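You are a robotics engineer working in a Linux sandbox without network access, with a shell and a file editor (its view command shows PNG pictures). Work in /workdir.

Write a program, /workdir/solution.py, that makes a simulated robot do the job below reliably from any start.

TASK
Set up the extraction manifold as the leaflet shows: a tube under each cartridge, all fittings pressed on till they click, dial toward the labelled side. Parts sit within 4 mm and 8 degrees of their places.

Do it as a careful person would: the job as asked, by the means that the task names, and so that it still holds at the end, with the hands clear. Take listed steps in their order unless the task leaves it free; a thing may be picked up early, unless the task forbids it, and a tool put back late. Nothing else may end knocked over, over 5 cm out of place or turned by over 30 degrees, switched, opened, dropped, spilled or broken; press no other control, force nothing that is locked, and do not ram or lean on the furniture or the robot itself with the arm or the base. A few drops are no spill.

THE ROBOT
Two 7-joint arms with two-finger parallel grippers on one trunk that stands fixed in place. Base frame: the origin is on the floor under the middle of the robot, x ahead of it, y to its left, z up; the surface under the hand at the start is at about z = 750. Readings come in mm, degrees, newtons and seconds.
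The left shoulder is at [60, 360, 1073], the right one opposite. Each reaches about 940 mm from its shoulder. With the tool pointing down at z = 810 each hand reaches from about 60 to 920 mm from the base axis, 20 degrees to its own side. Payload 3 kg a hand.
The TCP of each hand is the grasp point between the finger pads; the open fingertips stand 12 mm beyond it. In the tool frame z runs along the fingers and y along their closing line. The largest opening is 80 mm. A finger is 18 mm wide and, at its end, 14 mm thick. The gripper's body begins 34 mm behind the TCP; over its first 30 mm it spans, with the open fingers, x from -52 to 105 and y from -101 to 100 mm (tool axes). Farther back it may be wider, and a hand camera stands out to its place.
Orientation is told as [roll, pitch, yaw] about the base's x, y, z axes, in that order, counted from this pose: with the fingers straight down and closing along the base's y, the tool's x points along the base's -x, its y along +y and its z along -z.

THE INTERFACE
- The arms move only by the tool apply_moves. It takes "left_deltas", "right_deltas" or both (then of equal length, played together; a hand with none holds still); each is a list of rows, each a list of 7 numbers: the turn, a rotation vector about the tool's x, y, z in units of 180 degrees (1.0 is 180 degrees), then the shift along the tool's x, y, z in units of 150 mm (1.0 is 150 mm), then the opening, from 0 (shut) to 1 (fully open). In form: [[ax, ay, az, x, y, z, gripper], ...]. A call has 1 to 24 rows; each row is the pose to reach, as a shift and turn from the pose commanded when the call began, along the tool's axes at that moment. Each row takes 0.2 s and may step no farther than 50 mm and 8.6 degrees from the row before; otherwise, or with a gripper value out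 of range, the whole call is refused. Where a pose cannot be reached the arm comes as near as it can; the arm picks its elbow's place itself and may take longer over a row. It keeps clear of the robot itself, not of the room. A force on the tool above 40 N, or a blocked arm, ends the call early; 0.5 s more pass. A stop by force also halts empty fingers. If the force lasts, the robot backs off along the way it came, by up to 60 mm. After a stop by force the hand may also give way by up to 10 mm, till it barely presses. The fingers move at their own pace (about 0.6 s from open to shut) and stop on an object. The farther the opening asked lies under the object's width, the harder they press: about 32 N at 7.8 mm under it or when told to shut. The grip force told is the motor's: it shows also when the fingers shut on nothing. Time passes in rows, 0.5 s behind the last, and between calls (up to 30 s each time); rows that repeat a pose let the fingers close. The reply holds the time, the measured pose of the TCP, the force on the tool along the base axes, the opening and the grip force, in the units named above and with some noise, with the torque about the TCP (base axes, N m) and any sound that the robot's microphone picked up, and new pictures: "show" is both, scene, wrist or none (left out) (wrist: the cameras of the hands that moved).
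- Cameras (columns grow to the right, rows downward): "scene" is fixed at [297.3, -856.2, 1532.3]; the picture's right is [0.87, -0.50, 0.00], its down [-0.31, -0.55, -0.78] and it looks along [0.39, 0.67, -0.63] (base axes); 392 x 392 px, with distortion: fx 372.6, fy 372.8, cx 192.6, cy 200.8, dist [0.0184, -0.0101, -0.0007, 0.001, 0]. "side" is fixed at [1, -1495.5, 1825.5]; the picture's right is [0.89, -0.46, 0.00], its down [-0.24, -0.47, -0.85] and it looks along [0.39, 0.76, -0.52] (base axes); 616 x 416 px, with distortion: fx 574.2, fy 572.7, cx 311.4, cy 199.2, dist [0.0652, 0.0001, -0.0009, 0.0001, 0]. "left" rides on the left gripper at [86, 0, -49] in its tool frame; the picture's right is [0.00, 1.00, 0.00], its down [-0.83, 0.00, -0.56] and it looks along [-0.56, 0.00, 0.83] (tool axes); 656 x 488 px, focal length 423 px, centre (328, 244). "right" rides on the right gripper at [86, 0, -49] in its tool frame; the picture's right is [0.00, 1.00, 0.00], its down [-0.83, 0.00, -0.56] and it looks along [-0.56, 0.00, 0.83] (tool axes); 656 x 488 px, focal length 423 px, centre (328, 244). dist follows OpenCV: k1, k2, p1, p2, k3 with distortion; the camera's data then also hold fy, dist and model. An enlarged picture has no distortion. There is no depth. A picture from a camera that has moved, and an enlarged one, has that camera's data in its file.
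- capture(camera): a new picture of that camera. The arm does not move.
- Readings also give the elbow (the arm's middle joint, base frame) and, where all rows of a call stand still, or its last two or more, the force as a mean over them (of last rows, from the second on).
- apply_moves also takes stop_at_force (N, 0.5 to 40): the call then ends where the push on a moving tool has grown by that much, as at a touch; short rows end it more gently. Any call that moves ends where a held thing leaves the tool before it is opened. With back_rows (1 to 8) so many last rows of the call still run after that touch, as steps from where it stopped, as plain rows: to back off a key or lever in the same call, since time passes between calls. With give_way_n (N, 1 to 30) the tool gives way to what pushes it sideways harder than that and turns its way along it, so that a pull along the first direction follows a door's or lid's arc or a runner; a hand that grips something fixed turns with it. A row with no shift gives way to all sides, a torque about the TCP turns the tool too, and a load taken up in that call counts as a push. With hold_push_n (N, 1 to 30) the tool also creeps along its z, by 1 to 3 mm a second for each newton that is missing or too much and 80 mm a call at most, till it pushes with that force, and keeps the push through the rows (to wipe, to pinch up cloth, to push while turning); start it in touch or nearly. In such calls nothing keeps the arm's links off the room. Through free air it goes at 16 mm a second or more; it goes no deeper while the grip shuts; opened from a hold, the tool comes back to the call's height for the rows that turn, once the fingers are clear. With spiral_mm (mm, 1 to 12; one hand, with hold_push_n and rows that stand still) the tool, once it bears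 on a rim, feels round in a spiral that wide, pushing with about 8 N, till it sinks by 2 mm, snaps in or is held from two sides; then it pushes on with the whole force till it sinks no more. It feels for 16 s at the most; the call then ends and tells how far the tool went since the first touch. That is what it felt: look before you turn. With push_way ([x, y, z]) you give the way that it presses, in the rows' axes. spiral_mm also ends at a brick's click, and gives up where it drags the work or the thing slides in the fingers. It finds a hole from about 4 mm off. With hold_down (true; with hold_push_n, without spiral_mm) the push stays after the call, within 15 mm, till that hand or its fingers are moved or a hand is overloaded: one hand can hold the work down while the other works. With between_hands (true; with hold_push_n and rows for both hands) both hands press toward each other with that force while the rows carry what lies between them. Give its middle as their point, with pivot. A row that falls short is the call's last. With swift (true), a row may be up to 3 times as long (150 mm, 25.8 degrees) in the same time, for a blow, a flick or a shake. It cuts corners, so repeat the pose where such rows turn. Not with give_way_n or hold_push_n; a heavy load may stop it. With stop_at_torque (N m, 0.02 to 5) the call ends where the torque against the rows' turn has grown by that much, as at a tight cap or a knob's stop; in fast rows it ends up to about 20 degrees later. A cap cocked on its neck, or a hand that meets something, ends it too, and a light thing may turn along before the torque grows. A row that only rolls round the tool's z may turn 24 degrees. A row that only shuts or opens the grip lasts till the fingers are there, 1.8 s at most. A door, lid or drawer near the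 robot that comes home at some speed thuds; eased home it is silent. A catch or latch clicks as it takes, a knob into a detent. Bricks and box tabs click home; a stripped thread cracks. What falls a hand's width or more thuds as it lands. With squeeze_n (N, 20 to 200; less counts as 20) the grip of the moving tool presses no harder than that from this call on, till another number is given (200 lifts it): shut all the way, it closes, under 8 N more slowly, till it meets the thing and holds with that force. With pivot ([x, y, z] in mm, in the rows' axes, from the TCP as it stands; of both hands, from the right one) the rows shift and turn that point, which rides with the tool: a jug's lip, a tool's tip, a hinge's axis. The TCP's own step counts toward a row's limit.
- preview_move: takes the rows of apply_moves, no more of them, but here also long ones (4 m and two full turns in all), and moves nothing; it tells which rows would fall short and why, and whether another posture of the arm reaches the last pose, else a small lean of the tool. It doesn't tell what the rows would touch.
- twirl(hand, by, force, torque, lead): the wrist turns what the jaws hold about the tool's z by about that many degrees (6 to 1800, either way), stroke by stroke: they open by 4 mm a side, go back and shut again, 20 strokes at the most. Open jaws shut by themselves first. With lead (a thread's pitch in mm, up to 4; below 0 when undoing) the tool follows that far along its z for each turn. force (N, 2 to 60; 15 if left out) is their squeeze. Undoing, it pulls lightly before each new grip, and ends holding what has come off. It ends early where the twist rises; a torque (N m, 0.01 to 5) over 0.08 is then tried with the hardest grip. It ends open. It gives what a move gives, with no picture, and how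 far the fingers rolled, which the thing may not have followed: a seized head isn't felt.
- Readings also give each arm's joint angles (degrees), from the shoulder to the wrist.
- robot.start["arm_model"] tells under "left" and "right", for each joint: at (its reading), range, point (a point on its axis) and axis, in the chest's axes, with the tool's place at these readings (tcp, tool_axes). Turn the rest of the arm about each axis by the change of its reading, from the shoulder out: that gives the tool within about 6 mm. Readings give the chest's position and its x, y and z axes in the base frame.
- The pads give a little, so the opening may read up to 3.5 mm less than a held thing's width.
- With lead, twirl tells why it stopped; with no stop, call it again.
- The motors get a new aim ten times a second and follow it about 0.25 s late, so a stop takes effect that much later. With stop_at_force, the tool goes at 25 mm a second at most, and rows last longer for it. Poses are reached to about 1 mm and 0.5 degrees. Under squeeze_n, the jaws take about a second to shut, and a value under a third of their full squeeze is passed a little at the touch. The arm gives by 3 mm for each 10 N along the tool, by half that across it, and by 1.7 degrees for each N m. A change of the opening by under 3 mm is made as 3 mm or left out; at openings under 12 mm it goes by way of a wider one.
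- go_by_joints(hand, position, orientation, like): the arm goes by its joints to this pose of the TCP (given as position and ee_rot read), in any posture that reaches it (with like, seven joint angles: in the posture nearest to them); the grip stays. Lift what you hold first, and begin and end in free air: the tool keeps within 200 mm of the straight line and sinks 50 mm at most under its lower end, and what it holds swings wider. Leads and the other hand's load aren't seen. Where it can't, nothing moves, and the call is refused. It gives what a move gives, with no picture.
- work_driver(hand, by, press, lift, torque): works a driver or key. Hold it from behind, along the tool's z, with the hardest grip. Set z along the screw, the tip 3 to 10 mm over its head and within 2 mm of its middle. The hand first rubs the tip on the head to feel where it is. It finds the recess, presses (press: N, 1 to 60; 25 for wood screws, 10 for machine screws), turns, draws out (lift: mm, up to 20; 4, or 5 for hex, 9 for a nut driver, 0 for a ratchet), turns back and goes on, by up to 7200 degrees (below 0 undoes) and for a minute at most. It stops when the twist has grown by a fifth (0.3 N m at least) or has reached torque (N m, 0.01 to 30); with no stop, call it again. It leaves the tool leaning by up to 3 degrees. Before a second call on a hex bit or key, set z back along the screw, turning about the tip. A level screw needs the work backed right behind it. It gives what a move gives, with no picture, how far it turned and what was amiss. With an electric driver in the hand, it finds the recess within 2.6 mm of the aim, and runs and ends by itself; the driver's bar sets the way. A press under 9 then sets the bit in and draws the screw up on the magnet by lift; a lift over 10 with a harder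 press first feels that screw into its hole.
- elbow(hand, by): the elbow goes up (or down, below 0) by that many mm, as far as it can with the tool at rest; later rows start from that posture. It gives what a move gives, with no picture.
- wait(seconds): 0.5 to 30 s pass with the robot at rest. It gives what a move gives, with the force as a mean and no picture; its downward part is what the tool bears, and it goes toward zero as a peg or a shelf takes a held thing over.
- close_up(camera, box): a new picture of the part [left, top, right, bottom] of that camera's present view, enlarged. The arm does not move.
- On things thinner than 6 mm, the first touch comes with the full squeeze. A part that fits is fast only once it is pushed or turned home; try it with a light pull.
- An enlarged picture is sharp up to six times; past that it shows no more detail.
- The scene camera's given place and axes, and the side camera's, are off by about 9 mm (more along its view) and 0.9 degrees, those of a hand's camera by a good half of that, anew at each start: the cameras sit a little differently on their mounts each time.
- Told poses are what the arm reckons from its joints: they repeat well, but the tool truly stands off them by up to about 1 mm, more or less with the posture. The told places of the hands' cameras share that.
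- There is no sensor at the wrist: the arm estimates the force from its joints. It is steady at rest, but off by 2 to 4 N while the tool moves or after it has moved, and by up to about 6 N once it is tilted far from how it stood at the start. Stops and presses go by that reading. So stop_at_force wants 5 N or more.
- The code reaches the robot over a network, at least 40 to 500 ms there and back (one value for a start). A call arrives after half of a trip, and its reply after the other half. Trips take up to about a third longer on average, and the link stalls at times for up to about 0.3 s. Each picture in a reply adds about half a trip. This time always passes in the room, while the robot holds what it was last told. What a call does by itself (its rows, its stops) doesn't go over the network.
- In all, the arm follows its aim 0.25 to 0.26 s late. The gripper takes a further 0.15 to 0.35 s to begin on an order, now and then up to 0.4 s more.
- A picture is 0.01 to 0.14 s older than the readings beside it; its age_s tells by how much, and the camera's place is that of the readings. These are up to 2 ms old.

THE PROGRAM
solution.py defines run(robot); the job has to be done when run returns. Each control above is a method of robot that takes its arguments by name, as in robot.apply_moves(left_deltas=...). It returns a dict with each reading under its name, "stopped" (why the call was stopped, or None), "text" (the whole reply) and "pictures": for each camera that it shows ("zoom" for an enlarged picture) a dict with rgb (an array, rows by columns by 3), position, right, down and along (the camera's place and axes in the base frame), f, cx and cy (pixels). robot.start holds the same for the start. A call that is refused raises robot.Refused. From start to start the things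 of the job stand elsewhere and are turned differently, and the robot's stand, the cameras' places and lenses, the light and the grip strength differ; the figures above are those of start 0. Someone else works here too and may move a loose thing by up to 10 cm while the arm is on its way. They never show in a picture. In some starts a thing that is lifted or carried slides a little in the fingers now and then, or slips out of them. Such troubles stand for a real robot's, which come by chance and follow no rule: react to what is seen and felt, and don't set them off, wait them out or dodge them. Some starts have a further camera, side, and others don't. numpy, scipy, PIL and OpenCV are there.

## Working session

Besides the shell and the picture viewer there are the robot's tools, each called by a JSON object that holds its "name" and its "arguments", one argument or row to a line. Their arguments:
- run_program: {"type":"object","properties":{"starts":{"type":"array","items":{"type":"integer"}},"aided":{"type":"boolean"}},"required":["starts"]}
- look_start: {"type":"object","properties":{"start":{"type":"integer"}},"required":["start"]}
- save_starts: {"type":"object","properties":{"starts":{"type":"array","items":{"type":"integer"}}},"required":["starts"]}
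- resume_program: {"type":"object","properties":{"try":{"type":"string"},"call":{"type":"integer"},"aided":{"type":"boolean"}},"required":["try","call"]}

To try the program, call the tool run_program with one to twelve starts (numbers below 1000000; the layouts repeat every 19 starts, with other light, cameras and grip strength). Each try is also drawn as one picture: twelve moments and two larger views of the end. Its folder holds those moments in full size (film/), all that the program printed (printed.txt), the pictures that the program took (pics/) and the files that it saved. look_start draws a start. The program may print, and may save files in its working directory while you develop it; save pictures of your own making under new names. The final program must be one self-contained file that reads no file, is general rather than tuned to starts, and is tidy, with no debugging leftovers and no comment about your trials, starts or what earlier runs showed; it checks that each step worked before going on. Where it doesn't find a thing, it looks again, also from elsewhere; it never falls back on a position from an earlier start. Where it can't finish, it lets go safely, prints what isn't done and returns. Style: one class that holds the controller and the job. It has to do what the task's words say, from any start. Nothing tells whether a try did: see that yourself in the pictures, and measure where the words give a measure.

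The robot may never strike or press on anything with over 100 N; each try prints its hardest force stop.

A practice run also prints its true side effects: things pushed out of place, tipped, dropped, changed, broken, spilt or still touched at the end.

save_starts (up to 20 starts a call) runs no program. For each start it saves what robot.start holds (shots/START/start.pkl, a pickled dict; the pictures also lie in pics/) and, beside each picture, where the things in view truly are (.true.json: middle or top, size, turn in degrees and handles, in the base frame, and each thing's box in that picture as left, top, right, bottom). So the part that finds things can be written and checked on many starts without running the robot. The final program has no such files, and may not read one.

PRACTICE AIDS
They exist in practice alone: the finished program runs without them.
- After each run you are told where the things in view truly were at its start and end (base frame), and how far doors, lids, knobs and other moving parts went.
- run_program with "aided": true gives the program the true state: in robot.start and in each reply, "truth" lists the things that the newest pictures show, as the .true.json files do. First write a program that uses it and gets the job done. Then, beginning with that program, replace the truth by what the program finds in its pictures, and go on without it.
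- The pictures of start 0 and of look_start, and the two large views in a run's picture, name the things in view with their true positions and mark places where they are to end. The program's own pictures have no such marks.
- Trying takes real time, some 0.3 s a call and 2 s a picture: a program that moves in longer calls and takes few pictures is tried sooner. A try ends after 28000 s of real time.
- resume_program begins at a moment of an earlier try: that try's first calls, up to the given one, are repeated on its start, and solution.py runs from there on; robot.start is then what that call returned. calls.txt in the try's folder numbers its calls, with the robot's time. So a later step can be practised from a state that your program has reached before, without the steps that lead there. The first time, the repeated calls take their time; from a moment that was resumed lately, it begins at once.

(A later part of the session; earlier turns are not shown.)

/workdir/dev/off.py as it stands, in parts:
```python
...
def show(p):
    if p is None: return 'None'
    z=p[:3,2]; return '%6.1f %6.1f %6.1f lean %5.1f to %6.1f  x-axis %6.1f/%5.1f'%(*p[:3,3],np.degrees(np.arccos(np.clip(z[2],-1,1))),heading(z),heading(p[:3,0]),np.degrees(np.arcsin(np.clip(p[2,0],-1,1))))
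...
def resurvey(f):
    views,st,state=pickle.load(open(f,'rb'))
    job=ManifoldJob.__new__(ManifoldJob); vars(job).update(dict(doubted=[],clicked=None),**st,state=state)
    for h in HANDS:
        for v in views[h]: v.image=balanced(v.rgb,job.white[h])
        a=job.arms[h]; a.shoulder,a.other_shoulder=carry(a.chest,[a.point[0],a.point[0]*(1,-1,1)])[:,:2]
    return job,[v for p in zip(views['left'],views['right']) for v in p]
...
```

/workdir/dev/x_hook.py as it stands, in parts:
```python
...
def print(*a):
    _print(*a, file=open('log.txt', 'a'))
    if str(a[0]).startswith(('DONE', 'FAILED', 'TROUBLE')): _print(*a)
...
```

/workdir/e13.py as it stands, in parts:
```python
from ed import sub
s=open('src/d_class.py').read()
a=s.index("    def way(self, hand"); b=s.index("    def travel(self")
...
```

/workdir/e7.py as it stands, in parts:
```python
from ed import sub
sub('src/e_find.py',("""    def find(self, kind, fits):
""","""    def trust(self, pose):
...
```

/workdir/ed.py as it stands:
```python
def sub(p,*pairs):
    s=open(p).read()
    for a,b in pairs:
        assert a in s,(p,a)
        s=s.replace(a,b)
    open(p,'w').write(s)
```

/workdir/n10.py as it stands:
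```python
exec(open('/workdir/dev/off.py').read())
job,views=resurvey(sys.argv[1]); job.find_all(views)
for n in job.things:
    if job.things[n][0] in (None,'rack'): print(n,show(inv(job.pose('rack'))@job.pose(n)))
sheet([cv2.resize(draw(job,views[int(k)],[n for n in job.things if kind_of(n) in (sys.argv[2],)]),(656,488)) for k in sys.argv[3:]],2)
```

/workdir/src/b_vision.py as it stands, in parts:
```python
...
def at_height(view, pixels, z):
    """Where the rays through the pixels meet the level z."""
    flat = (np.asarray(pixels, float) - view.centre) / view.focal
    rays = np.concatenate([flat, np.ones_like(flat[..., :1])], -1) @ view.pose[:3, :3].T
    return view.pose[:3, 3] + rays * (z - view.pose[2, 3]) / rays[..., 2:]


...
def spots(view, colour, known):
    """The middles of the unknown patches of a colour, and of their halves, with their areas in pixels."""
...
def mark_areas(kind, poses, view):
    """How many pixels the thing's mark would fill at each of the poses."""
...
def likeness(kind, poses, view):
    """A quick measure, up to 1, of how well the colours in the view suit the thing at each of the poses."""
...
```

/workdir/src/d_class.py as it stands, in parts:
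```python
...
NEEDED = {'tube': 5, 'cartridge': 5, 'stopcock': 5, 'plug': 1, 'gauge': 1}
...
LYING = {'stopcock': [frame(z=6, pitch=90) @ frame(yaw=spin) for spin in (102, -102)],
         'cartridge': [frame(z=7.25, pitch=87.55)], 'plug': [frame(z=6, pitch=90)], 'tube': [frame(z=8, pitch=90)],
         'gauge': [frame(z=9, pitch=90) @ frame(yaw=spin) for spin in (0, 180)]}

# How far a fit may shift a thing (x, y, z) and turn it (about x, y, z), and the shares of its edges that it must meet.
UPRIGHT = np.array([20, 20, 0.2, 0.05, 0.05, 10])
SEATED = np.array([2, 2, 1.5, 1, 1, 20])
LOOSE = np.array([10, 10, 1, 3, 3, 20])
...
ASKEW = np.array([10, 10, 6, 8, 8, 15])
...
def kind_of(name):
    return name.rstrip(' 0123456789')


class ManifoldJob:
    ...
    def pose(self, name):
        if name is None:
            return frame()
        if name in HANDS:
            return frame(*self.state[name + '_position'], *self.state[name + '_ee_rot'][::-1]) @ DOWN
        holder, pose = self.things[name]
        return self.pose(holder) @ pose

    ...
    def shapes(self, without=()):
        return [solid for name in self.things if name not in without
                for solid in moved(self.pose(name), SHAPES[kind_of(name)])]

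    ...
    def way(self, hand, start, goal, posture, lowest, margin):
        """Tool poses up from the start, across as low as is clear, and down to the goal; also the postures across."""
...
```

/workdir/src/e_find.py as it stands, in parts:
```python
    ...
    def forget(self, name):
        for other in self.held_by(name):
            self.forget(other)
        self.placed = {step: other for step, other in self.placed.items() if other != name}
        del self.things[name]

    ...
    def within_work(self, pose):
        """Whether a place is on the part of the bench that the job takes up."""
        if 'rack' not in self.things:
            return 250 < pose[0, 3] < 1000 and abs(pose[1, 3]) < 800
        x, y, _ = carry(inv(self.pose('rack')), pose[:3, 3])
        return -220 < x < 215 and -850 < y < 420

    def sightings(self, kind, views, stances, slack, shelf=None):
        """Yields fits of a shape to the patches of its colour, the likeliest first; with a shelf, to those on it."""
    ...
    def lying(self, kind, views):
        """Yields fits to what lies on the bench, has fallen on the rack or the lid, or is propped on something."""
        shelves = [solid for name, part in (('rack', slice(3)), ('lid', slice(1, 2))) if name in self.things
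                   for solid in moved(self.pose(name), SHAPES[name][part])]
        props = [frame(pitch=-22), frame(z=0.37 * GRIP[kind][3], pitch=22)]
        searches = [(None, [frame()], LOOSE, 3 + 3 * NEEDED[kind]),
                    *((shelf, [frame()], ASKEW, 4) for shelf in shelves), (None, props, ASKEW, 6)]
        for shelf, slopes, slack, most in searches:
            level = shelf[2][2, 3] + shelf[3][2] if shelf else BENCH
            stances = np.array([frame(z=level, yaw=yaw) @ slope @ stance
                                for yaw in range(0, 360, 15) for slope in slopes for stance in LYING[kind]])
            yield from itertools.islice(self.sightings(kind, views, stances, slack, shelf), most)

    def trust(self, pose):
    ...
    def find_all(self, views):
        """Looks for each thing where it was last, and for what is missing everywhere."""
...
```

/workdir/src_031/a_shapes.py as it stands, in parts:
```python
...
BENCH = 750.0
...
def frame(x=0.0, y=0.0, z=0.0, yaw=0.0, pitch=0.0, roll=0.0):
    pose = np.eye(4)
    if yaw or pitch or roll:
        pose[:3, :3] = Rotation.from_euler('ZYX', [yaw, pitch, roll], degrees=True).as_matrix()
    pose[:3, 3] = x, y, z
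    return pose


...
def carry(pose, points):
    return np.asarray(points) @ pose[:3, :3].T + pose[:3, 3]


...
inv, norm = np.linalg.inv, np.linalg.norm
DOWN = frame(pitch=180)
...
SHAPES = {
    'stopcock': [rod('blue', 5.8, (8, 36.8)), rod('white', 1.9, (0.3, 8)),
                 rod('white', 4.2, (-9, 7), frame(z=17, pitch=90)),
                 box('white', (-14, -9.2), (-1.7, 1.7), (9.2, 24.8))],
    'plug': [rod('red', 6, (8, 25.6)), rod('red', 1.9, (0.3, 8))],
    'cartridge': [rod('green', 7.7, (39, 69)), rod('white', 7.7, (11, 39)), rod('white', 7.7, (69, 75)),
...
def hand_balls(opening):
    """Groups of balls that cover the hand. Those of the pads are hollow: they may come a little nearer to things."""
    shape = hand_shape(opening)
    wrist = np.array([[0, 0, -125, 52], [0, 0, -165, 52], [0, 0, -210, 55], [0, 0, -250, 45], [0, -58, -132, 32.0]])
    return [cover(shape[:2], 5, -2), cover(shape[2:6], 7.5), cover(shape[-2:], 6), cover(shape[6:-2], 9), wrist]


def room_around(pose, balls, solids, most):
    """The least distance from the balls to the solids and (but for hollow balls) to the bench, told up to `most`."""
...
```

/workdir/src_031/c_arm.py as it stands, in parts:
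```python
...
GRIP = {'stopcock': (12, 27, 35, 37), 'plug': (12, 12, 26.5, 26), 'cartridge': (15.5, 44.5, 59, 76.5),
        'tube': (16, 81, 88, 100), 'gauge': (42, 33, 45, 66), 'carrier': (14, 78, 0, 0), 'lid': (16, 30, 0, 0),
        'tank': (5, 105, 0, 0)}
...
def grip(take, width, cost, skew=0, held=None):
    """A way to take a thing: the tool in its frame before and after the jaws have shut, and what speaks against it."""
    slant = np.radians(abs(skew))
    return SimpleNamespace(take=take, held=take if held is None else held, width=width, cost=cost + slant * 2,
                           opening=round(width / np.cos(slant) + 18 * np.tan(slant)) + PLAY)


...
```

```bash
cd /workdir && cat src/g_work.py
```

```text
    # ---- handling

    def close_look(self, hand, name, more=()):
        return self.look(hand, np.vstack([skin(moved(self.pose(name), SHAPES[kind_of(name)]), 50), *more]))

    def check_tank(self, hand):
        """Only the label and the barb tell where the glass is, and they show best from the front."""
        self.travel(hand, self.pose('tank') @ looking((-190, 70, 190), (-47, 45, 20), 0))
        if not self.refit('tank', [self.close_look(hand, 'tank')], UPRIGHT):
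            raise RuntimeError('the tank is not where it was')

    def check_at_rest(self, hand, name):
        """Looks closely where a thing stands or lies."""
        kind, pose = kind_of(name), self.pose(name)
        if upright(pose):
            seen = self.refit(name, [self.close_look(hand, name)], SEATED if kind in NEEDED else UPRIGHT)
        else:
            poses = twins(kind, pose)
            view = self.close_look(hand, name, [carry(each, [(0, 0, 0), (0, 0, GRIP[kind][3])]) for each in poses])
            for shifts in ([(0, 0)], [(0, 0), (8, 0), (-8, 0), (0, 8), (0, -8)]):  # it may have rolled
                found, score = best_fit(kind, [frame(*shift) @ each for shift in shifts for each in poses], [view],
                                        self.shapes([name]), FLAT, (6, 4, 2, 1.2, 1.2))
                if score >= EXACT:
                    break
            self.note(name, found)
            seen = score >= CLEAR
        if not seen:
            self.doubted.append(pose)
            self.forget(name)
            raise RuntimeError(f'the {kind} is not where it should be')

    def check_in_jaws(self, hand, name, view):
        """Looks how a thing sits in the jaws; it may have slid or turned between the pads."""
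        kind, tool, others = kind_of(name), self.pose(hand), self.shapes([name])
        by_rim = kind == 'gauge' and self.state[hand + '_opening'] > 30
        tight, loose = (np.r_[slack, ROLL] if by_rim else slack for slack in (IN_JAWS, SLID))
        pose, score = best_fit(kind, spun(kind, self.pose(name)), [view], others, tight, (4, 2, 1.2, 1.2), tool)
        if score < FIRM:
            slid = [tool @ frame(x, 0, z, pitch=pitch) @ self.things[name][1]
                    for x in (0, -6, 6) for z in (3, -3, 9) for pitch in (0, -15, 15, -30, 30, -45, 45)]
            other, _ = best_fit(kind, slid, [view], others, loose, (5, 3, 2), tool)
            other, better = best_fit(kind, spun(kind, other), [view], others, loose, (4, 2, 1.2, 1.2), tool)
            edges, other_edges = (len(outline(kind, each, view, view.hand + others)[0]) for each in (pose, other))
            honest = better * other_edges > 0.85 * score * edges  # not better by hiding what doesn't fit
            if honest and better > max(score + 0.1, SURE):
                pose, score = other, better
        if score < SEEN:
            raise RuntimeError(f'the {kind} is not seen in the jaws')
        self.note(name, pose, hand)

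    def take(self, move):
        """Takes hold of the thing; tells False, with nothing touched, if it lies otherwise than was thought."""
        name, hand, way = move.name, move.hand, move.grip
        if hand != self.working:
            self.park(self.working)
        self.working, self.opening[hand] = hand, way.opening
        if 'tank' in (name, move.host):
            self.check_tank(hand)
        planned = self.pose(name) @ way.take
        self.attempt = planned
        self.travel(hand, planned @ frame(z=-60))
        if name != 'tank':
            self.check_at_rest(hand, name)
        tool = self.pose(name) @ way.take
        if np.any(np.greater(gap(tool, planned), (4, 8))):
            return False
        tool = frame(*tool[:2, 3], planned[2, 3], untwist(tool @ inv(planned))[5]) @ frame(*-planned[:3, 3]) @ planned
        if (self.move(hand, tool @ frame(z=-25), 20) or self.move(hand, tool, 8, stop_at_force=10)
                or (inv(tool) @ self.pose(hand))[2, 3] < -3):
            self.move(hand, tool @ frame(z=-60))
            raise RuntimeError(f'the hand met something on its way to the {kind_of(name)}')
        off = untwist(inv(self.pose(hand)) @ self.pose(name) @ way.take)
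        if not -4 < self.set_jaws(hand, 0) - way.width < 2.5:
            self.set_jaws(hand, way.opening)
            self.move(hand, tool @ frame(z=-60))
            raise RuntimeError(f'the {kind_of(name)} was missed')
        self.things[name], self.taken_at = (hand, twist(off * [1, 0, 1, 0, 1, 0]) @ inv(way.held)), tool
        return True

    def holding(self, move, seat, height):
        """The tool pose that holds the thing so high over its seat."""
        return raised(seat, height) @ inv(self.things[move.name][1])

    def aim(self, move):
        """Brings the thing just over the mouth, looking from two heights; gives its seat, or None if it has slid."""
        name, hand, host = move.name, move.hand, move.host
        seat, views = self.pose(host) @ move.seat, []
        mouth = frame(*raised(seat, move.depth)[:3, 3])
        self.attempt = self.holding(move, seat, 0)
        if not upright(seat):
            self.travel(hand, self.holding(move, seat, 18), move.lift)
            return seat
        for height in (45 if move.depth and host == 'rack' else 18, 4) if move.depth else (18,):
            if views:
                self.move(hand, self.holding(move, seat, move.depth + height), 15)
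            else:
                self.travel(hand, self.holding(move, seat, move.depth + height), move.lift)
            rim = carry(mouth, list(itertools.product((-15, 15), (-35, 35), [0])))
            views.append(self.close_look(hand, name, [rim]))
            self.check_in_jaws(hand, name, views[-1])
            if np.any(np.greater(gap(inv(self.things[name][1]), move.grip.held), (4, 5))):
                return None
            views[-1].hand += moved(self.pose(name), SHAPES[kind_of(name)])
            if move.depth and host != 'carrier':
                slack, least = (LABEL_BELOW, FAINT) if host == 'tank' else (NEAR_MOUTH, SEEN)
                others = self.shapes([name, host])
                pose, score = fit(kind_of(host), self.pose(host), views, others, slack, axes=mouth)
                if score < least and host == 'rack':
                    pose, score = fit(host, self.pose(host), views, others, OFF_MOUTH, (8, 6, 4, 2, 1.2, 1.2), mouth)
                if score >= least:
                    seat = pose @ move.seat
                elif 0 < score < (FAINT / 2 if host in ('tank', 'rack') else SEEN):
                    raise RuntimeError(f'the {kind_of(host)} is not where it was')
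        if move.depth and host != 'rack':
            self.shift(host, frame(*(seat - self.pose(host) @ move.seat)[:2, 3]) @ self.pose(host))
        return seat

    def ease(self, hand):
        """Takes back the push that the arm, like a spring, still holds."""
        if self.state[hand + '_ft_force'][2] > 4:
            self.move(hand, raised(self.pose(hand), 0.3 * self.state[hand + '_ft_force'][2]))

    def insert(self, move, seat):
        """Lowers the thing into its seat, feeling round for the way in where it bears on a rim. Tells if it is home."""
        def height():
            return self.pose(move.name)[2, 3] - seat[2, 3]

        def lower(to, **options):
            self.move(hand, raised(self.pose(hand), to - height()), 8, **options)

        hand = move.hand
        if not move.depth:
            self.move(hand, self.holding(move, seat, 0.7), 8, stop_at_force=8)
            return True
        aim, spirals = move.depth - 4, 0
        self.move(hand, self.holding(move, seat, aim), 5)
        for _ in range(5):
            if height() > aim + 2:
                if spirals == 2:
                    break
                self.ease(hand)
                self.play({hand: [self.pose(hand)] * 4}, hold_push_n=8, spiral_mm=4,
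                          push_way=(-self.pose(hand)[2, :3]).tolist())
                self.ease(hand)
                spirals += 1
            if height() > 10:
                lower(3, stop_at_force=12)
            aim = max(height() - 5, -1)
            lower(aim)
            if height() < 4:
                return True
        return False

    def press(self, move, seat):
        """Pushes a fitting straight home, harder at each go unless it bears on the rim. Tells if it has clicked."""
        for force in (24, 33, 38):
            rows = [self.holding(move, seat, height) for height in np.linspace(move.depth + 2, -18, 24)]
            self.play({move.hand: rows}, stop_at_force=force)
            if any(sound in self.state.get('heard', '') for sound in ('snap', 'click')):
                self.clicked = self.next_step()[0]
                return True
            if self.pose(move.name)[2, 3] > seat[2, 3] + move.depth - 1.5:
                break
            self.move(move.hand, self.holding(move, seat, move.depth + 2), 8)
        return False

    def let_go(self, hand, name):
        """Opens the jaws, the wider the more room there is, and rises."""
        self.ease(hand)
        tool, solids = self.pose(hand), self.obstacles([name])
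        least, *wider = (min(80, round(self.state[hand + '_opening']) + PLAY + more) for more in (1, 5, 9, 13))
        roomy = [opening for opening in wider if all(room_around(raised(tool, height), balls, solids, 3) >= 3
                                                     for height in (0, 15, 30) for balls in hand_balls(opening)[:2])]
        self.set_jaws(hand, max([least, *roomy]))
        self.move(hand, raised(self.pose(hand), 45), 20)

    def put(self, move):
        """Brings the held thing to its seat and lets go; tells False, still holding it, if it has slid in the jaws."""
        name, hand, seat = move.name, move.hand, self.aim(move)
        if seat is None:
            return False
        if not (self.press if move.host != 'rack' and kind_of(name) in FITTINGS else self.insert)(move, seat):
            self.move(hand, self.holding(move, seat, move.depth + 15))
            raise RuntimeError(f'the {kind_of(name)} does not go in')
        self.things[name] = move.host, move.seat
        self.let_go(hand, name)
        self.check_at_rest(hand, name)
        if move.host == 'tank':  # what sits in the glass shows better where that is
            found, self.things[name] = self.pose(name), (move.host, move.seat)
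            self.shift(name, found)
        return True

    def sweep(self, name, move):
        """Pushes a lying thing along the bench with the held stick, and looks where it has got to."""
        hand, seat = move.hand, self.aim(move)
        if seat is None:
            return
        begin, there = self.holding(move, seat, 0), self.pose(name)[:3, 3] + move.way / 2
        self.spent.append(begin)
        if not self.move(hand, begin, 8, stop_at_force=6):
            self.move(hand, frame(*move.way) @ begin, 8, stop_at_force=6)
            self.move(hand, frame(*unit(move.way) * -4) @ self.pose(hand))
        self.move(hand, raised(self.pose(hand), 45), 20)
        self.forget(name)
        tools = np.array([frame(*there, yaw) @ looking((-90, side, 270), (0, side, 0))
                          for yaw in range(-90, 91, 30) for side in (75, -75)])
        easiest, *_ = next(self.feasible(hand, tools, np.zeros(len(tools)), 30, self.obstacles(), 10), [0])
        self.travel(hand, tools[easiest])
        self.find(kind_of(name), self.lying(kind_of(name), [self.look(hand)]))
        if name not in self.things:
            raise RuntimeError(f'the {kind_of(name)} is out of sight')

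    def draw(self, move):
        """Slides the tank along the bench, its front wall lifted a little."""
        hand, start = move.hand, self.pose(move.hand)
        goal = frame(*(self.pose('rack') @ move.seat - self.pose('tank'))[:2, 3]) @ start
        self.play({hand: [raised(start, 3), *glide([raised(start, 3), raised(goal, 3)], 4, 6), goal]})
        shift, carried = frame(*(self.pose(hand) - start)[:2, 3]), self.pose(hand) @ inv(start)
        self.note('tank', shift @ inv(carried) @ self.pose('tank'))
        self.let_go(hand, 'tank')

    # ---- the whole job

    def survey(self):
        self.opening = dict.fromkeys(HANDS, 80)
        views = self.overview()
        for hand in () if self.surveys else HANDS:
            self.mount[hand] = camera_mount(views[hand])
        self.surveys += 1
        self.find_all([view for pair in zip(*views.values()) for view in pair])
        self.park('left' if self.working == 'right' else 'right')

    def set_down(self, hand, name):
        """Sets a thing down by feel, however it is held: a big one where it was taken, a small one in the open."""
        tool, solids = self.taken_at, self.obstacles()
        if kind_of(name) in NEEDED:
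            places = list(itertools.product((-45, -65, -85), range(-260, 300, 20)))
            wheel = kind_of(name) == 'gauge' and self.state[hand + '_opening'] < 30
            stance = frame(yaw=90) if wheel else frame(pitch=20)  # to roll along the bench's edge, or fall away from it
            spots = np.array([self.pose('rack') @ frame(x, y, 14) @ stance @ DOWN for x, y in places])
            costs = [-room_around(spot, np.array([[0, 0, -20, -1e-6]]), solids, 70) / 10 - x / 40
                     for spot, (x, _) in zip(spots, places)]
            tool = spots[next(self.feasible(hand, spots, np.array(costs), 30, solids, 100), [np.argmin(costs)])[0]]
        self.travel(hand, raised(tool, 110), 15)
        self.move(hand, tool, 8, stop_at_force=6)
        self.forget(name)
        self.let_go(hand, name)

    def free_hand(self):
        """Puts away what the hand holds, in the rack if that can be done."""
        hand = self.working
        for name in self.held_by(hand):
            if self.set_jaws(hand, 0) < 5:
                self.forget(name)
                continue
            move, self.in_trouble = None if self.in_trouble == name else self.to_rack(name, self.pose(name), None), name
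            if not (move and self.put(move)):
                self.set_down(hand, name)
        self.in_trouble = None
        if self.surveys:
            self.travel(hand, PARKING[hand], 30)

    def do_step(self):
        """Makes moves until the next step is done."""
        number, step = self.next_step()
        for _ in range(MOST_MOVES):
            move = self.plan(step)
            if (self.held_by(move.hand) or self.take(move)) and move.act(move) and move.host != 'rack':
                self.placed[number] = move.name
                return
        raise RuntimeError(f'no way was found to bring a {step[0]} to its place')

    def push_down(self, top):
        """Presses on a thing's top with the shut fingertips."""
        tools = np.array([top @ frame(z=27, yaw=spin) @ DOWN for spin in range(0, 360, 90)])
        for hand in sorted(HANDS, key=lambda hand: hand != self.working):
            for k, _, _ in self.feasible(hand, tools, np.zeros(len(tools)), 0, self.obstacles(), 10):
                if hand != self.working:
                    self.park(self.working)
                self.working, self.opening[hand] = hand, 0
                self.travel(hand, tools[k])
                self.move(hand, raised(tools[k], -32), 2, stop_at_force=24)
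                self.move(hand, raised(tools[k], 20))
                return

    def inspect(self):
        """Looks the dial and the row of cartridges over, and presses home any that stands proud of the others."""
        names = [name for _, name in sorted(self.placed.items()) if kind_of(name) == 'cartridge']
        seats = [self.pose('lid') @ frame(y=y, z=49) for y in PLACES[:5]]
        self.travel(self.working, self.pose('lid') @ looking((-160, 14, 215), (0, 14, 85), 0))
        view = self.look(self.working, np.vstack([carry(seat, [(0, 0, 0), (0, 0, 80)]) for seat in seats]))
        number, gauge = max(self.placed.items())
        if dial_proof(self.pose('lid') @ STEPS[number][2], view, self.shapes([gauge])) < -0.35:
            del self.placed[number]
            raise RuntimeError('the dial faces away from the label')
        fits = [fit('cartridge', seat, [view], self.shapes([name]), IN_ROW, axes=seat)
                for name, seat in zip(names, seats)]
        level = np.median([pose[2, 3] for pose, _ in fits])
        for name, (pose, score) in zip(names, fits):
            if score < FAINT / 2:
                self.forget(name)
                raise RuntimeError('a cartridge has come off')
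            if pose[2, 3] > level + 1.1:
                self.push_down(pose @ frame(z=GRIP['cartridge'][3]))

    def build(self):
        """Goes through the steps. After a setback it frees the hand and looks the bench over again."""
        setbacks = collections.Counter()
        while len(self.placed) < len(STEPS):
            try:
                self.free_hand()
                self.survey()
                while len(self.placed) < len(STEPS):
                    self.do_step()
                self.inspect()
            except Exception as trouble:
                self.report(trouble)
                self.spent += [] if self.attempt is None else [self.attempt]
                self.attempt = None
                setbacks[len(self.placed)] += 1
                if setbacks[len(self.placed)] > MOST_SETBACKS:
                    return

    def report(self, trouble):
        print(f'Setback: {trouble}.')

    def finish(self):
        """Leaves the hands empty and clear, and tells what isn't done."""
        for _ in range(3):
            try:
                self.free_hand()
                break
            except Exception as trouble:
                self.report(trouble)
        left = collections.Counter(kind for step, (kind, *_) in enumerate(STEPS) if step not in self.placed)
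        if left:
            print('Not in place: ' + ', '.join(f'{number} x {kind}' for kind, number in left.items()))
        else:
            print('The manifold is set up.')


def run(robot):
    job = ManifoldJob(robot)
    job.build()
    job.finish()
```

```bash
cd /workdir && cat src/c_arm.py && cat t91.py && cat m9.py | head -40
```

```text
# ---------------------------------------------------------------- arms

def chain(arm, joints):
    """The joints' places and axes and the tool's pose, for many postures at once."""
    pose, places, axes = np.tile(arm.chest, (len(joints), 1, 1)), [], []
    for point, axis, angle in zip(arm.point, arm.axis, np.radians(joints - arm.at).T):
        places.append(pose[:, :3, :3] @ point + pose[:, :3, 3])
        axes.append(pose[:, :3, :3] @ axis)
        turn = np.tile(np.eye(4), (len(joints), 1, 1))
        turn[:, :3, :3] = Rotation.from_rotvec(np.outer(angle, axis)).as_matrix()
        turn[:, :3, 3] = point - turn[:, :3, :3] @ point
        pose = pose @ turn
    return np.stack(places, 1), np.stack(axes, 1), pose @ arm.tool


EASY_POSTURE = np.array([0, 10, 0, 110, 0, 65, -45.0])
STRAIN = np.array([0.1, 0.1, 1.5, 0.1, 0.4, 0.4, 0.1]) / 90 ** 2
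OUT_OF_REACH = 100  # more strain than any posture has


def strain(arm, joints):
    """How awkward postures are: far from the easy one, or near a joint's end."""
    squeezed = np.maximum(0, 1 - np.minimum(joints - arm.low, arm.high - joints) / 12)
    return (joints - EASY_POSTURE) ** 2 @ STRAIN + (squeezed ** 2).sum(-1)


def nearest_postures(arm, tools, joints, easing=0):
    """Joint angles near the given ones for many tool poses, and whether they reach them."""
    for count in range(easing + 8):
        joints = np.clip(joints, arm.low, arm.high)
        places, axes, now = chain(arm, joints)
        turn = Rotation.from_matrix(tools[:, :3, :3] @ now[:, :3, :3].transpose(0, 2, 1)).as_rotvec()
        error = np.c_[(tools[:, :3, 3] - now[:, :3, 3]) / 300, turn]
        levers = np.concatenate([np.cross(axes, now[:, None, :3, 3] - places) / 300, axes], 2)
        ease = np.zeros_like(joints)
        if count < easing:
            ease = np.radians(np.stack([strain(arm, joints - k) - strain(arm, joints + k) for k in np.eye(7)], 1) * 500)
            ease = np.clip(ease, -0.1, 0.1)
        miss = (error - np.einsum('nji,nj->ni', levers, ease))[..., None]
        step = ease + (levers @ np.linalg.solve(levers.transpose(0, 2, 1) @ levers + 0.002 * np.eye(6), miss))[..., 0]
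        last, joints = joints, joints + np.degrees(step / np.maximum(1, np.abs(step).max(1, keepdims=True) / 0.35))
    off_shoulder = norm(places[:, 4:, :2] - arm.other_shoulder, axis=2).min(1) > 260
    off_chest = norm(places[:, 5, :2] * (1, 0.4), axis=1) > 215
    return last, off_shoulder & off_chest & (norm(error, axis=1) < 0.005)


def postures(arm, tools):
    """Easy joint angles for many tool poses, and whether they reach them; forearm and elbow turn only if need be."""
    side = np.sign(arm.axis[0][2])
    bearing = heading((tools[:, :2, 3] - arm.shoulder).T)
    roll = side * (bearing - heading(tools[:, :3, 1].T) + 90)
    joints, strains = np.tile(EASY_POSTURE, (len(tools), 1)), np.full(len(tools), np.inf)
    for twisted, swung in ((0, 0), (110, 0), (-110, 0), (0, 50), (0, -50)):
        seeds = np.tile(EASY_POSTURE + [0, 0.7 * abs(swung), swung, 0, twisted, 0, 0], (len(tools), 1))
        seeds[:, 0], seeds[:, 6] = side * bearing - 1.1 * swung, (roll - twisted + 225) % 360 - 225
        again = np.flatnonzero(strains > 0.8)
        if len(again):
            found, reached = nearest_postures(arm, tools[again], seeds[again], 24)
            cost = np.where(reached, strain(arm, found), OUT_OF_REACH)
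            better = cost < strains[again]
            joints[again[better]], strains[again[better]] = found[better], cost[better]
    return joints, strains < OUT_OF_REACH


def straight_legs(arm, first, last):
    """Postures from the first to the last, in short legs, that keep the TCP on the straight line."""
    ends = chain(arm, np.array([first, last]))[2]
    joints = np.linspace(first, last, int(max(np.abs(last - first).max() / 28, gap(*ends)[0] / 80)) + 2)
    tools = chain(arm, joints)[2]
    tools[:, :3, 3] = np.linspace(*ends[:, :3, 3], len(tools))
    return nearest_postures(arm, tools, joints)[0]


def filled_in(arm, corners):
    """Postures at short steps from corner to corner."""
    tools = chain(arm, corners)[2]
    lengths = norm(np.diff(tools[:, :3, 3], axis=0), axis=1) + 2.5 * np.abs(np.diff(corners, axis=0)).max(1)
    return np.vstack([*(np.linspace(first, last, int(length / 25) + 1, endpoint=False)
                        for first, last, length in zip(corners, corners[1:], lengths)), corners[-1]])


def arm_balls(places, axes):
    """Balls that cover the wrist and the forearm, which bulges to one side."""
    wrist, forearm = places[5], places[3] - places[5]
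    return np.array([[*(wrist + forearm * share), 65] for share in (0, 0.2, 0.45, 0.7, 1)]
                    + [[*(wrist + forearm * share + axes[5] * aside), 52] for share, aside in ((0, 80), (0.25, 70))]
                    + [[*places[6], 56]])


def glide(poses, shift, turn):
    """Rows along a chain of poses, each of that shift and turn at the most, slower toward both ends."""
    legs = [untwist(inv(first) @ second) for first, second in zip(poses, poses[1:])]
    passed = np.cumsum([0] + [max(norm(leg[:3]) / shift, norm(leg[3:]) / turn, 1e-3) for leg in legs])
    shares = np.linspace(0, 1, int(1.5 * passed[-1]) + 2)[1:-1]
    marks = np.interp(shares ** 2 * (3 - 2 * shares) * passed[-1], passed, range(len(poses)))
    return [poses[int(mark)] @ twist(legs[int(mark)] * (mark % 1)) for mark in marks] + [poses[-1]]


def looking(eye, target, yaw=None):
    """The tool pose at which its camera looks from the eye at the target."""
    sight = np.subtract(target, eye)
    yaw = heading(sight) if yaw is None else yaw
    ahead = sight @ frame(yaw=yaw)[:3, 0]
    return frame(*eye, yaw, np.degrees(np.arctan2(-sight[2], ahead)) - 55.73) @ DOWN @ frame(*-CAMERA[:3, 3])


def room_at(tool, places, axes, body, solids, most):
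    """The room round an arm: `body` covers its hand in the tool frame, `places` and `axes` are its joints'."""
    for pose, balls in [(tool, group) for group in body] + [(frame(), arm_balls(places, axes))]:
        most = room_around(pose, balls, solids, most) if most > 1 else most
    return most


# ---------------------------------------------------------------- grips

# The width in the jaws, the fingertips' height on a standing thing, the TCP's place along a lying one, its length.
GRIP = {'stopcock': (12, 27, 35, 37), 'plug': (12, 12, 26.5, 26), 'cartridge': (15.5, 44.5, 59, 76.5),
        'tube': (16, 81, 88, 100), 'gauge': (42, 33, 45, 66), 'carrier': (14, 78, 0, 0), 'lid': (16, 30, 0, 0),
        'tank': (5, 105, 0, 0)}
ROUND = ('plug', 'cartridge', 'tube')
STICKS = ('tube', 'cartridge')
JUTTING = {'stopcock': slice(3, 4), 'gauge': slice(3)}  # the handle and the stem, which the pads must clear
PLAY = 10  # how much wider than the thing the jaws open


def pad_depth(tilt):
    """How far the pads of a tilted hand reach under its TCP."""
    return 12 * np.cos(np.radians(tilt)) + 9 * abs(np.sin(np.radians(tilt)))


def grip(take, width, cost, skew=0, held=None):
    """A way to take a thing: the tool in its frame before and after the jaws have shut, and what speaks against it."""
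    slant = np.radians(abs(skew))
    return SimpleNamespace(take=take, held=take if held is None else held, width=width, cost=cost + slant * 2,
                           opening=round(width / np.cos(slant) + 18 * np.tan(slant)) + PLAY)


def standing_grips(kind):
    width, tips, middle, _ = GRIP[kind]
    tilts = (0, -12) if kind == 'stopcock' else (0, -8, 8, -16, 16, -25)
    if kind == 'tank':  # by its front wall
        return [grip(frame(-45, z=tips + pad_depth(0), yaw=spin) @ DOWN, width, 0) for spin in (-90, 90)]
    if kind == 'gauge':  # by the rim of its case, or by dial and back
        return ([grip(frame(back, z=middle, roll=roll) @ frame(yaw=spin, pitch=tilt) @ DOWN, width,
                      abs(tilt) / 25 + abs(roll) / 30 + back / 20)
                 for spin in (0, 180) for tilt in tilts[:5] for roll in (0, -15, 15, -30, 30) for back in (0, 6)]
                + [grip(frame(z=middle + 5, yaw=spin, pitch=tilt) @ DOWN, 18, abs(tilt) / 25)
                   for spin in (-90, 90) for tilt in (*tilts, 25)])
    holds = [(tilt, 0) for tilt in tilts] + [(-25, 3)] * (kind == 'tube')
    return [grip(frame(z=tips + higher + pad_depth(tilt), yaw=spin, pitch=tilt) @ DOWN, width,
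                 abs(tilt) / 25 + higher / 12)
            for spin in range(0, 360, 15 if kind in RACK_SEATS else 180) for tilt, higher in holds]


def lying_grips(kind, pose, to_stand):
    """To stand a thing up, the hand leans halfway toward its top; to shift it, any grip will do."""
    width, _, along, length = GRIP[kind]

    def tool(place, yaw, tilt):
        x, y, z = carry(pose, (0, 0, place))
        height = max(z - 5.2, BENCH + 0.8) + pad_depth(tilt)
        return inv(pose) @ frame(x, y, height, heading(pose[:3, 2]) + yaw, tilt) @ DOWN

    if to_stand:
        return [grip(tool(along, 0, tilt), width, abs(tilt - 51) / 50) for tilt in (51, 52.5, 46, 40)]
    if kind == 'gauge':  # by its round case, from any side
        sides = [grip(tool(along, yaw, tilt), width, abs(tilt) / 80)
                 for yaw in range(0, 360, 10) for tilt in (0, -12, 12, -24, 24, 36)]
    else:
        middle = along if kind == 'stopcock' else SHAPES[kind][0][2][2, 3]
        sides = [grip(tool(middle + shift, yaw + skew, tilt), width, abs(tilt) / 80 + abs(shift) / 20,
                      skew, tool(middle + shift, yaw, tilt))
                 for shift in ((-4, -20, -34) if length > 70 else (0, 3)) for yaw in (0, 180)
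                 for tilt in (0, -20, 20, 40) for skew in (0, -20, 20, -40, 40)]
    if kind in JUTTING:
        part = stack(moved(pose, SHAPES[kind][JUTTING[kind]]))
        sides = [way for way in sides if room_around(pose @ way.take, hand_balls(width + 7)[0], part, 3) > 2.9]
    ends = [grip(tool(length / 2, yaw, tilt) @ frame(aside), length, 1.5 + abs(tilt) / 80 + abs(aside) / 10)
            for yaw in (-90, 90) for tilt in (0, -20, 20) for aside in (0, -5, 5) if length < 60 and tilt * aside == 0]
    return sides + ends


def strokes(kind, pose):
    """Straight pushes with a stick on a lying thing: where they begin, their way, and where its middle may end."""
    length, body = GRIP[kind][3], carry(pose, skin(SHAPES[kind], 3))
    middle = carry(pose, (0, 0, length / 2))
    level = BENCH + max((height for height in SHELVES if BENCH + height < body[:, 2].min() + 5), default=0)
    for yaw, aside in itertools.product(range(0, 360, 15), np.array([0, -0.1, 0.1, -0.25, 0.25, -0.4, 0.4]) * length):
        line = frame(*middle[:2], level + 2.5, yaw) @ frame(y=aside)
        ahead, beside, _ = carry(inv(line), body).T
        if np.abs(beside).min() < 2:
            behind = ahead[np.abs(beside) < 11].min() - 12
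            way = line[:3, 0] * (ahead[np.abs(beside) < 2].min() - behind + 30)
            yield frame(*carry(line, (behind, 0, 0))), way, middle + line[:3, 0] * 38 / (1 + (5 * aside / length) ** 2)


exec(open('/workdir/dev/off.py').read())
exec(open('/workdir/t21.py').read().split("if __name__")[0].split('\n',1)[1])
job,V=resurvey(sys.argv[1]); job.find_all(V); print(dry(job,True))
exec(open('/workdir/dev/off.py').read())
# slips: where the hand was, where the thing was found
for d in sorted(glob.glob('runs/01[5-9]_*')+glob.glob('runs/02[0-9]_*')):
    if not os.path.exists(d+'/log.txt'): continue
    L=open(d+'/log.txt').read().split('\n'); mv=None
    S=sorted(glob.glob(d+'/state*.pkl'))
    for i,l in enumerate(L):
        if l.startswith('MOVE'): mv=l; t0=None; rows=[]
        m=re.match(r'   #(\d+) t(\d+) (.) (\w+) n(\d+) (.*)p\[([^\]]*)\].* o([\d.]+) g(\d+) (.*)',l)
        if not m or not mv: continue
        if t0 is None and int(m[9])>15 and m[5]=='1' and float(m[8])>3: t0=int(m[2]); p0=np.array(m[7].split(),float); rows=[]; continue
        if t0 is not None: rows.append(m[4][:2]+m[5])
        if 'left the tool' in l:
            call=int(m[1]); p=np.array(m[7].split(),float); name=re.search(r': (\w+( \d)?) (left|right)',mv)[1]
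            before=[f for f in S if int(f[-8:-4])<=call][-1]; after=[f for f in S if int(f[-8:-4])>call]
            def P(f):
                st=pickle.load(open(f,'rb'))[1]; job=ManifoldJob.__new__(ManifoldJob); vars(job).update(st)
                return job,{n:(job.pose(n)@SHAPES[kind_of(n)][0][2])[:3,3] for n in job.things if job.base(n) and job.things[job.base(n)][0] not in HANDS}
            jb,B=P(before); end='?'
            if after:
                ja,A=P(after[0]); new=[a for n,a in A.items() if kind_of(n)==kind_of(name) and all(norm(a-b)>12 for k,b in B.items() if k!=name and kind_of(k)==kind_of(name))]
                end=' '.join('d%s=%.0f z%.0f'%(np.round(a-p)[:2],norm((a-p)[:2]),a[2]-750) for a in new) or 'LOST'
            r=carry(inv(jb.pose('rack')),p)
            row=re.search(r'row (\d+)',l)
            print(d[5:],name[:5],'dt%d'%(int(m[2])-(t0 or 0)),*rows,'row',row and row[1],'from',np.round(p0-p),'at rack',np.round(r),end)
```

```bash
cd /workdir && export OMP_NUM_THREADS=1 && sed -i "s#glob.glob('runs/02\[0-9\]_\*'))#glob.glob('runs/0[23][0-9]_*'))#" m9.py && timeout 500 python m9.py > m9.out 2>&1; wc -l m9.out; grep gauge m9.out | cut -c1-200; ls -d runs/0[123]* | wc -l; grep -l "Not in place\|FAILED" runs/02[6-9]*/printed.txt runs/03*/printed.txt | head -20
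```

```text
48 m9.out
019_start102 gauge dt2 ap15 row 6 from [   1.    0. -167.] at rack [139.   1. 246.] d[  76. -126.]=147 z9
022_start113 gauge dt2 ap11 row 6 from [  0.  -2. -45.] at rack [134.   4. 124.] LOST
027_start149 gauge dt2 ap22 row 5 from [  0.  -0. -86.] at rack [135.   1. 164.] d[  6. -76.]=76 z9
028_start167 gauge dt2 ap24 row 7 from [   0.    0. -135.] at rack [140.   2. 214.] d[-134.  -59.]=147 z9
028_start173 gauge dt3 ap24 row 6 from [   0.    0. -109.] at rack [141.   1. 188.] d[-37. -14.]=39 z54
030_start193 gauge dt21 ap1 ap24 ap1 ap5 ap3 ap1 ap4 row 4 from [  14. -199.  104.] at rack [127.   5. 120.] LOST
031_start204 gauge dt3 ap10 row 8 from [  -1.    0. -155.] at rack [132.  -4. 234.] LOST
032_start216 gauge dt1 ap24 row 5 from [  1.  -0. -71.] at rack [140.   2. 149.] LOST
161
runs/026_start160/printed.txt
runs/027_start149/printed.txt
runs/027_start153/printed.txt
runs/028_start170/printed.txt
runs/029_start184/printed.txt
runs/030_start193/printed.txt
runs/030_start195/printed.txt
runs/031_start204/printed.txt
runs/032_start216/printed.txt
```

```bash
cd /workdir && cp -r src src_032 && cat > e33.py <<'EOF'
from ed import sub
sub('src/d_class.py',
("""         'gauge': [frame(z=9, pitch=90) @ frame(yaw=spin) for spin in (0, 180)]}
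""","""         'gauge': [frame(z=9, pitch=90) @ frame(yaw=spin) for spin in (0, 180)]
         + [frame(z=4, pitch=68) @ frame(yaw=spin) for spin in (90, -90)]}
ROLLED = {'gauge': [frame(z=21, pitch=lean) @ frame(z=-45, yaw=90) for lean in (90, 110, 130, 150, 170)]}  # stem aloft
"""))
sub('src/e_find.py',
("""        props = [frame(pitch=-22), frame(z=0.37 * GRIP[kind][3], pitch=22)]
        searches = [(None, [frame()], LOOSE, 3 + 3 * NEEDED[kind]),
                    *((shelf, [frame()], ASKEW, 4) for shelf in shelves), (None, props, ASKEW, 6)]
        for shelf, slopes, slack, most in searches:
            level = shelf[2][2, 3] + shelf[3][2] if shelf else BENCH
            stances = np.array([frame(z=level, yaw=yaw) @ slope @ stance
                                for yaw in range(0, 360, 15) for slope in slopes for stance in LYING[kind]])
            yield from itertools.islice(self.sightings(kind, views, stances, slack, shelf), most)
""","""        slopes = frame(pitch=-22), frame(z=0.37 * GRIP[kind][3], pitch=22)
        propped = [slope @ stance for slope in slopes for stance in LYING[kind][:2]] + ROLLED.get(kind, [])
        searches = [(None, LYING[kind], LOOSE, 3 + 3 * NEEDED[kind]),
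                    *((shelf, LYING[kind], ASKEW, 4) for shelf in shelves), (None, propped, ASKEW, 6)]
        for shelf, stances, slack, most in searches:
            level = shelf[2][2, 3] + shelf[3][2] if shelf else BENCH
            poses = np.array([frame(z=level, yaw=yaw) @ stance for yaw in range(0, 360, 15) for stance in stances])
            yield from itertools.islice(self.sightings(kind, views, poses, slack, shelf), most)
"""))
sub('src/c_arm.py',
("""    width, _, along, length = GRIP[kind]

    def tool""","""    width, _, along, length = GRIP[kind]
    on_rim = kind == 'gauge' and abs(pose[2, 0]) < 0.5
    width = CASE if on_rim else width

    def tool"""),
("""    if kind == 'gauge':  # by its round case, from any side
        sides =""","""    if on_rim:  # by dial and back
        sides = [grip(tool(along, yaw, tilt), width, abs(tilt) / 80) for yaw in (0, 180) for tilt in range(-30, 61, 10)]
    elif kind == 'gauge':  # by its round case, from any side
        sides ="""),
("""        sides = [way for way in sides if room_around(pose @ way.take, hand_balls(width + 7)[0], part, 3) > 2.9]
""","""        sides = [way for way in sides
                 if all(room_around(pose @ way.take, balls, part, 3) > 2.9 for balls in hand_balls(width + 7)[::3])]
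"""),
("pitch=tilt) @ DOWN, 18, abs(tilt) / 25)","pitch=tilt) @ DOWN, CASE, abs(tilt) / 25)"),
("""PLAY = 10 ""","""CASE = 18  # the gauge's thickness
PLAY = 10 """),
("which the pads must clear","which the hand must clear"))
EOF
python e33.py && export OMP_NUM_THREADS=1 && (for s in 0574 0608 0644; do python n10.py runs/032_start216/survey$s.pkl gauge 0 1 | tail -1; done) & 
cd /workdir; sleep 3; export OMP_NUM_THREADS=1; ls runs/031_start204/survey*; for s in $(ls runs/031_start204/survey* | tail -7 | head -4); do python n10.py $s gauge 0 1 | tail -1; done; wait; python t91.py runs/032_start216/survey0574.pkl
```

```text
runs/031_start204/survey0724.pkl
runs/031_start204/survey0740.pkl
runs/031_start204/survey0756.pkl
runs/031_start204/survey0772.pkl
runs/031_start204/survey0788.pkl
runs/031_start204/survey0804.pkl
runs/031_start204/survey0822.pkl
tank  110.9 -218.3   -0.0 lean   0.0 to  167.8  x-axis   -0.4/  0.0
gauge 1  220.3  -30.0    3.9 lean  68.1 to  106.8  x-axis   17.0/ -0.6
gauge 1   33.5  -55.1   64.4 lean 168.5 to  101.7  x-axis   12.6/  0.2
tank   77.1 -205.3   -0.1 lean   0.4 to   74.7  x-axis   -2.2/ -0.1
gauge 1   33.8  -55.5   64.3 lean 169.0 to  102.8  x-axis    9.0/ -0.7
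tank   77.2 -204.3    0.1 lean   0.0 to -174.4  x-axis   -2.4/  0.0
tank   77.1 -204.0    0.2 lean   0.0 to  174.8  x-axis   -2.4/  0.0Traceback (most recent call last):
  File "<string>", line 9, in dry
  File "<string>", line 1424, in plan
RuntimeError: no gauge is to be seen

During handling of the above exception, another exception occurred:

Traceback (most recent call last):
  File "/workdir/t91.py", line 3, in <module>
    job,V=resurvey(sys.argv[1]); job.find_all(V); print(dry(job,True))
                                                        ~~~^^^^^^^^^^
  File "<string>", line 13, in dry
IndexError: list index out of range
```

```bash
cd /workdir && cat > n14.py <<'EOF'
exec(open('/workdir/dev/off.py').read())
job,views=resurvey(sys.argv[1]); job.find_all(views)
for n in list(job.things):
    if kind_of(n)=='gauge': print('found',show(inv(job.pose('rack'))@job.pose(n))); job.forget(n)
kind='gauge'
st=np.array([frame(z=BENCH,yaw=y)@s for y in range(0,360,15) for s in ROLLED[kind]])
marks=(st@SHAPES[kind][0][2])[:,:3,3]
for k,view in enumerate(views):
    for pixel,area in spots(view,SHAPES[kind][0][0],job.shapes()):
        poses=st.copy(); poses[:,:3,3]+=at_height(view,pixel,marks[:,2:])-marks
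        mark=poses[0]@SHAPES[kind][0][2]
        if job.within_work(mark):
            share=area/mark_areas(kind,poses,view); al=likeness(kind,poses,view); b=al.argmax()
            print(k,pixel,area,carry(inv(job.pose('rack')),mark[:3,3]),'share %.2f alike %.2f / %.2f'%(share[b],al[b],(al*(share>.25)*(share<1.5)).max()))
for p,s,_ in job.lying(kind,views): print(show(inv(job.pose('rack'))@p),round(s,2))
EOF
OMP_NUM_THREADS=1 python n14.py runs/032_start216/survey0574.pkl | head -70
```

```text
0 [ 84.1  257.67] 246 [ 57.61 -67.79  20.99] share 2.18 alike 0.77 / 0.00
0 [ 79.67 261.06] 118 [ 63.6  -73.37  20.99] share 1.02 alike 0.79 / 0.79
0 [ 88.19 254.55] 128 [ 52.14 -62.69  20.99] share 2.06 alike 0.85 / 0.72
0 [ 18.09 293.97] 146 [ 129.66 -153.21   21.  ] share 2.28 alike 0.61 / 0.54
0 [ 16.05 296.35] 75 [ 134.1  -156.34   21.  ] share 0.89 alike 0.62 / 0.62
0 [ 20.24 291.45] 71 [ 125.01 -149.93   21.  ] share 1.10 alike 0.59 / 0.59
0 [  2.11 314.98] 45 [ 169.47 -179.17   21.01] share 0.74 alike 0.33 / 0.33
0 [  1.38 317.24] 21 [ 173.65 -180.81   21.01] share 0.24 alike 0.30 / 0.30
0 [  2.75 313.  ] 24 [ 165.83 -177.74   21.01] share 0.44 alike 0.35 / 0.35
1 [568.58 320.19] 210 [ 58.88 -22.45  20.99] share 3.17 alike 0.80 / 0.00
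1 [570.87 323.98] 103 [ 64.63 -16.24  20.99] share 1.34 alike 0.79 / 0.79
1 [566.36 316.53] 107 [ 53.41 -28.34  20.99] share 1.57 alike 0.82 / 0.80
1 [399.25 334.86] 44 [ 124.79 -237.36   21.  ] share 0.49 alike 0.49 / 0.49
1 [398.   333.72] 25 [ 123.04 -239.6    21.  ] share 0.29 alike 0.49 / 0.49
1 [400.89 336.37] 19 [ 127.12 -234.4    21.  ] share 0.21 alike 0.49 / 0.48
1 [436.69 341.07] 54 [ 126.92 -183.39   21.  ] share 0.62 alike 0.51 / 0.51
1 [438.15 342.54] 26 [ 129.24 -180.53   21.  ] share 0.32 alike 0.52 / 0.52
1 [435.32 339.71] 28 [ 124.78 -186.04   21.  ] share 0.43 alike 0.52 / 0.52
1 [477.65 345.7 ] 40 [ 125.3  -124.57   21.  ] share 0.53 alike 0.50 / 0.50
1 [478.76 348.57] 21 [ 130.33 -121.04   21.  ] share 0.29 alike 0.50 / 0.50
1 [476.42 342.53] 19 [ 119.8  -128.43   21.  ] share 0.33 alike 0.49 / 0.49
2 [294.04 428.16] 179 [ 50.49 -97.43  20.99] share 1.82 alike 0.87 / 0.00
2 [293.62 433.12] 86 [  54.23 -108.56   20.99] share 0.95 alike 0.84 / 0.84
2 [294.44 423.58] 93 [ 47.09 -87.35  20.99] share 1.36 alike 0.83 / 0.83
2 [322.57 466.89] 218 [ 126.53 -171.14   21.  ] share 3.82 alike 0.66 / 0.00
2 [322.75 472.45] 114 [ 133.05 -185.32   21.  ] share 2.68 alike 0.67 / 0.65
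2 [322.38 460.8 ] 104 [ 119.57 -156.02   21.  ] share 1.86 alike 0.63 / 0.61
3 [609.86  93.68] 106 [ 115.97 -137.63   21.  ] share 0.75 alike 0.56 / 0.56
3 [606.51  93.15] 53 [ 113.21 -138.6    21.  ] share 0.70 alike 0.52 / 0.52
3 [613.21  94.21] 53 [ 118.74 -136.66   21.  ] share 0.38 alike 0.56 / 0.56
3 [583.21 127.97] 72 [ 117.82 -168.94   21.  ] share 0.51 alike 0.55 / 0.55
3 [580.66 127.06] 35 [ 115.3  -169.37   21.  ] share 0.25 alike 0.55 / 0.52
3 [585.62 128.84] 37 [ 120.21 -168.53   21.  ] share 0.26 alike 0.53 / 0.53
3 [560.5  155.65] 26 [ 118.5  -196.77   21.  ] share 0.18 alike 0.52 / 0.50
3 [559.33 156.67] 12 [ 118.26 -197.96   21.  ] share 0.09 alike 0.53 / 0.00
3 [561.5  154.79] 14 [ 118.7  -195.74   21.  ] share 0.10 alike 0.53 / 0.00
4 [ 74.5  135.32] 442 [ 41.51 -65.81  20.99] share 3.42 alike 0.80 / 0.00
4 [ 67.43 134.56] 210 [ 44.57 -71.14  20.99] share 1.06 alike 0.80 / 0.80
4 [ 80.91 136.01] 232 [ 38.73 -60.99  20.99] share 1.79 alike 0.82 / 0.71
5 [471.42 408.25] 314 [ 43.67 -29.74  20.99] share 1.99 alike 0.80 / 0.00
5 [473.59 412.76] 158 [ 46.35 -24.67  20.99] share 0.89 alike 0.75 / 0.75
5 [469.23 403.69] 156 [ 40.96 -34.84  20.99] share 1.20 alike 0.77 / 0.77
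6 [119.57   7.17] 454 [ 46.99 -49.81  20.99] share 2.42 alike 0.68 / 0.00
6 [112.35   6.26] 218 [ 51.66 -52.18  20.99] share 0.97 alike 0.75 / 0.75
6 [126.24   8.  ] 236 [ 42.66 -47.62  20.99] share 1.58 alike 0.72 / 0.71
7 [348.48 375.73] 120 [48.38 -3.23 20.99] share 2.35 alike 0.79 / 0.78
7 [348.   379.32] 57 [52.71  6.76 20.99] share 0.71 alike 0.75 / 0.75
7 [348.92 372.49] 63 [ 44.53 -12.09  20.99] share 1.20 alike 0.81 / 0.81
  77.7  -86.6    8.9 lean  89.8 to  135.9  x-axis  -31.2/ 89.8 0.1
  49.2   10.1    9.0 lean  91.3 to -111.4  x-axis -122.3/ 88.7 0.1
  54.3  -85.1    9.0 lean  89.9 to  127.2  x-axis   89.6/-89.9 0.09
  61.4  -65.7    9.0 lean  89.7 to  117.4  x-axis -101.7/ 89.6 0.09
 139.8 -138.5    4.0 lean  68.1 to -174.8  x-axis  -84.9/ -0.1 0.08
 139.5 -138.5    4.0 lean  67.9 to -174.8  x-axis  -84.8/ -0.0 0.08
  42.9   -3.8   19.1 lean  91.2 to -109.2  x-axis -169.6/ 87.6 0.17
  48.5  -98.9   34.1 lean 110.6 to  105.1  x-axis   16.5/  3.7 0.12
  33.7  -56.6   62.2 lean 156.2 to   96.9  x-axis   15.2/  3.6 0.26
  29.4  -57.8   62.4 lean 149.2 to   51.6  x-axis  139.9/  1.0 0.18
  46.6  -80.9   19.5 lean  89.9 to  109.6  x-axis   19.6/  6.1 0.16
  58.3  -73.8   34.0 lean 112.4 to  127.7  x-axis   37.0/ -1.8 0.13
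  33.8  -55.2   61.0 lean 153.8 to   76.6  x-axis  173.9/ -3.6 0.23
```

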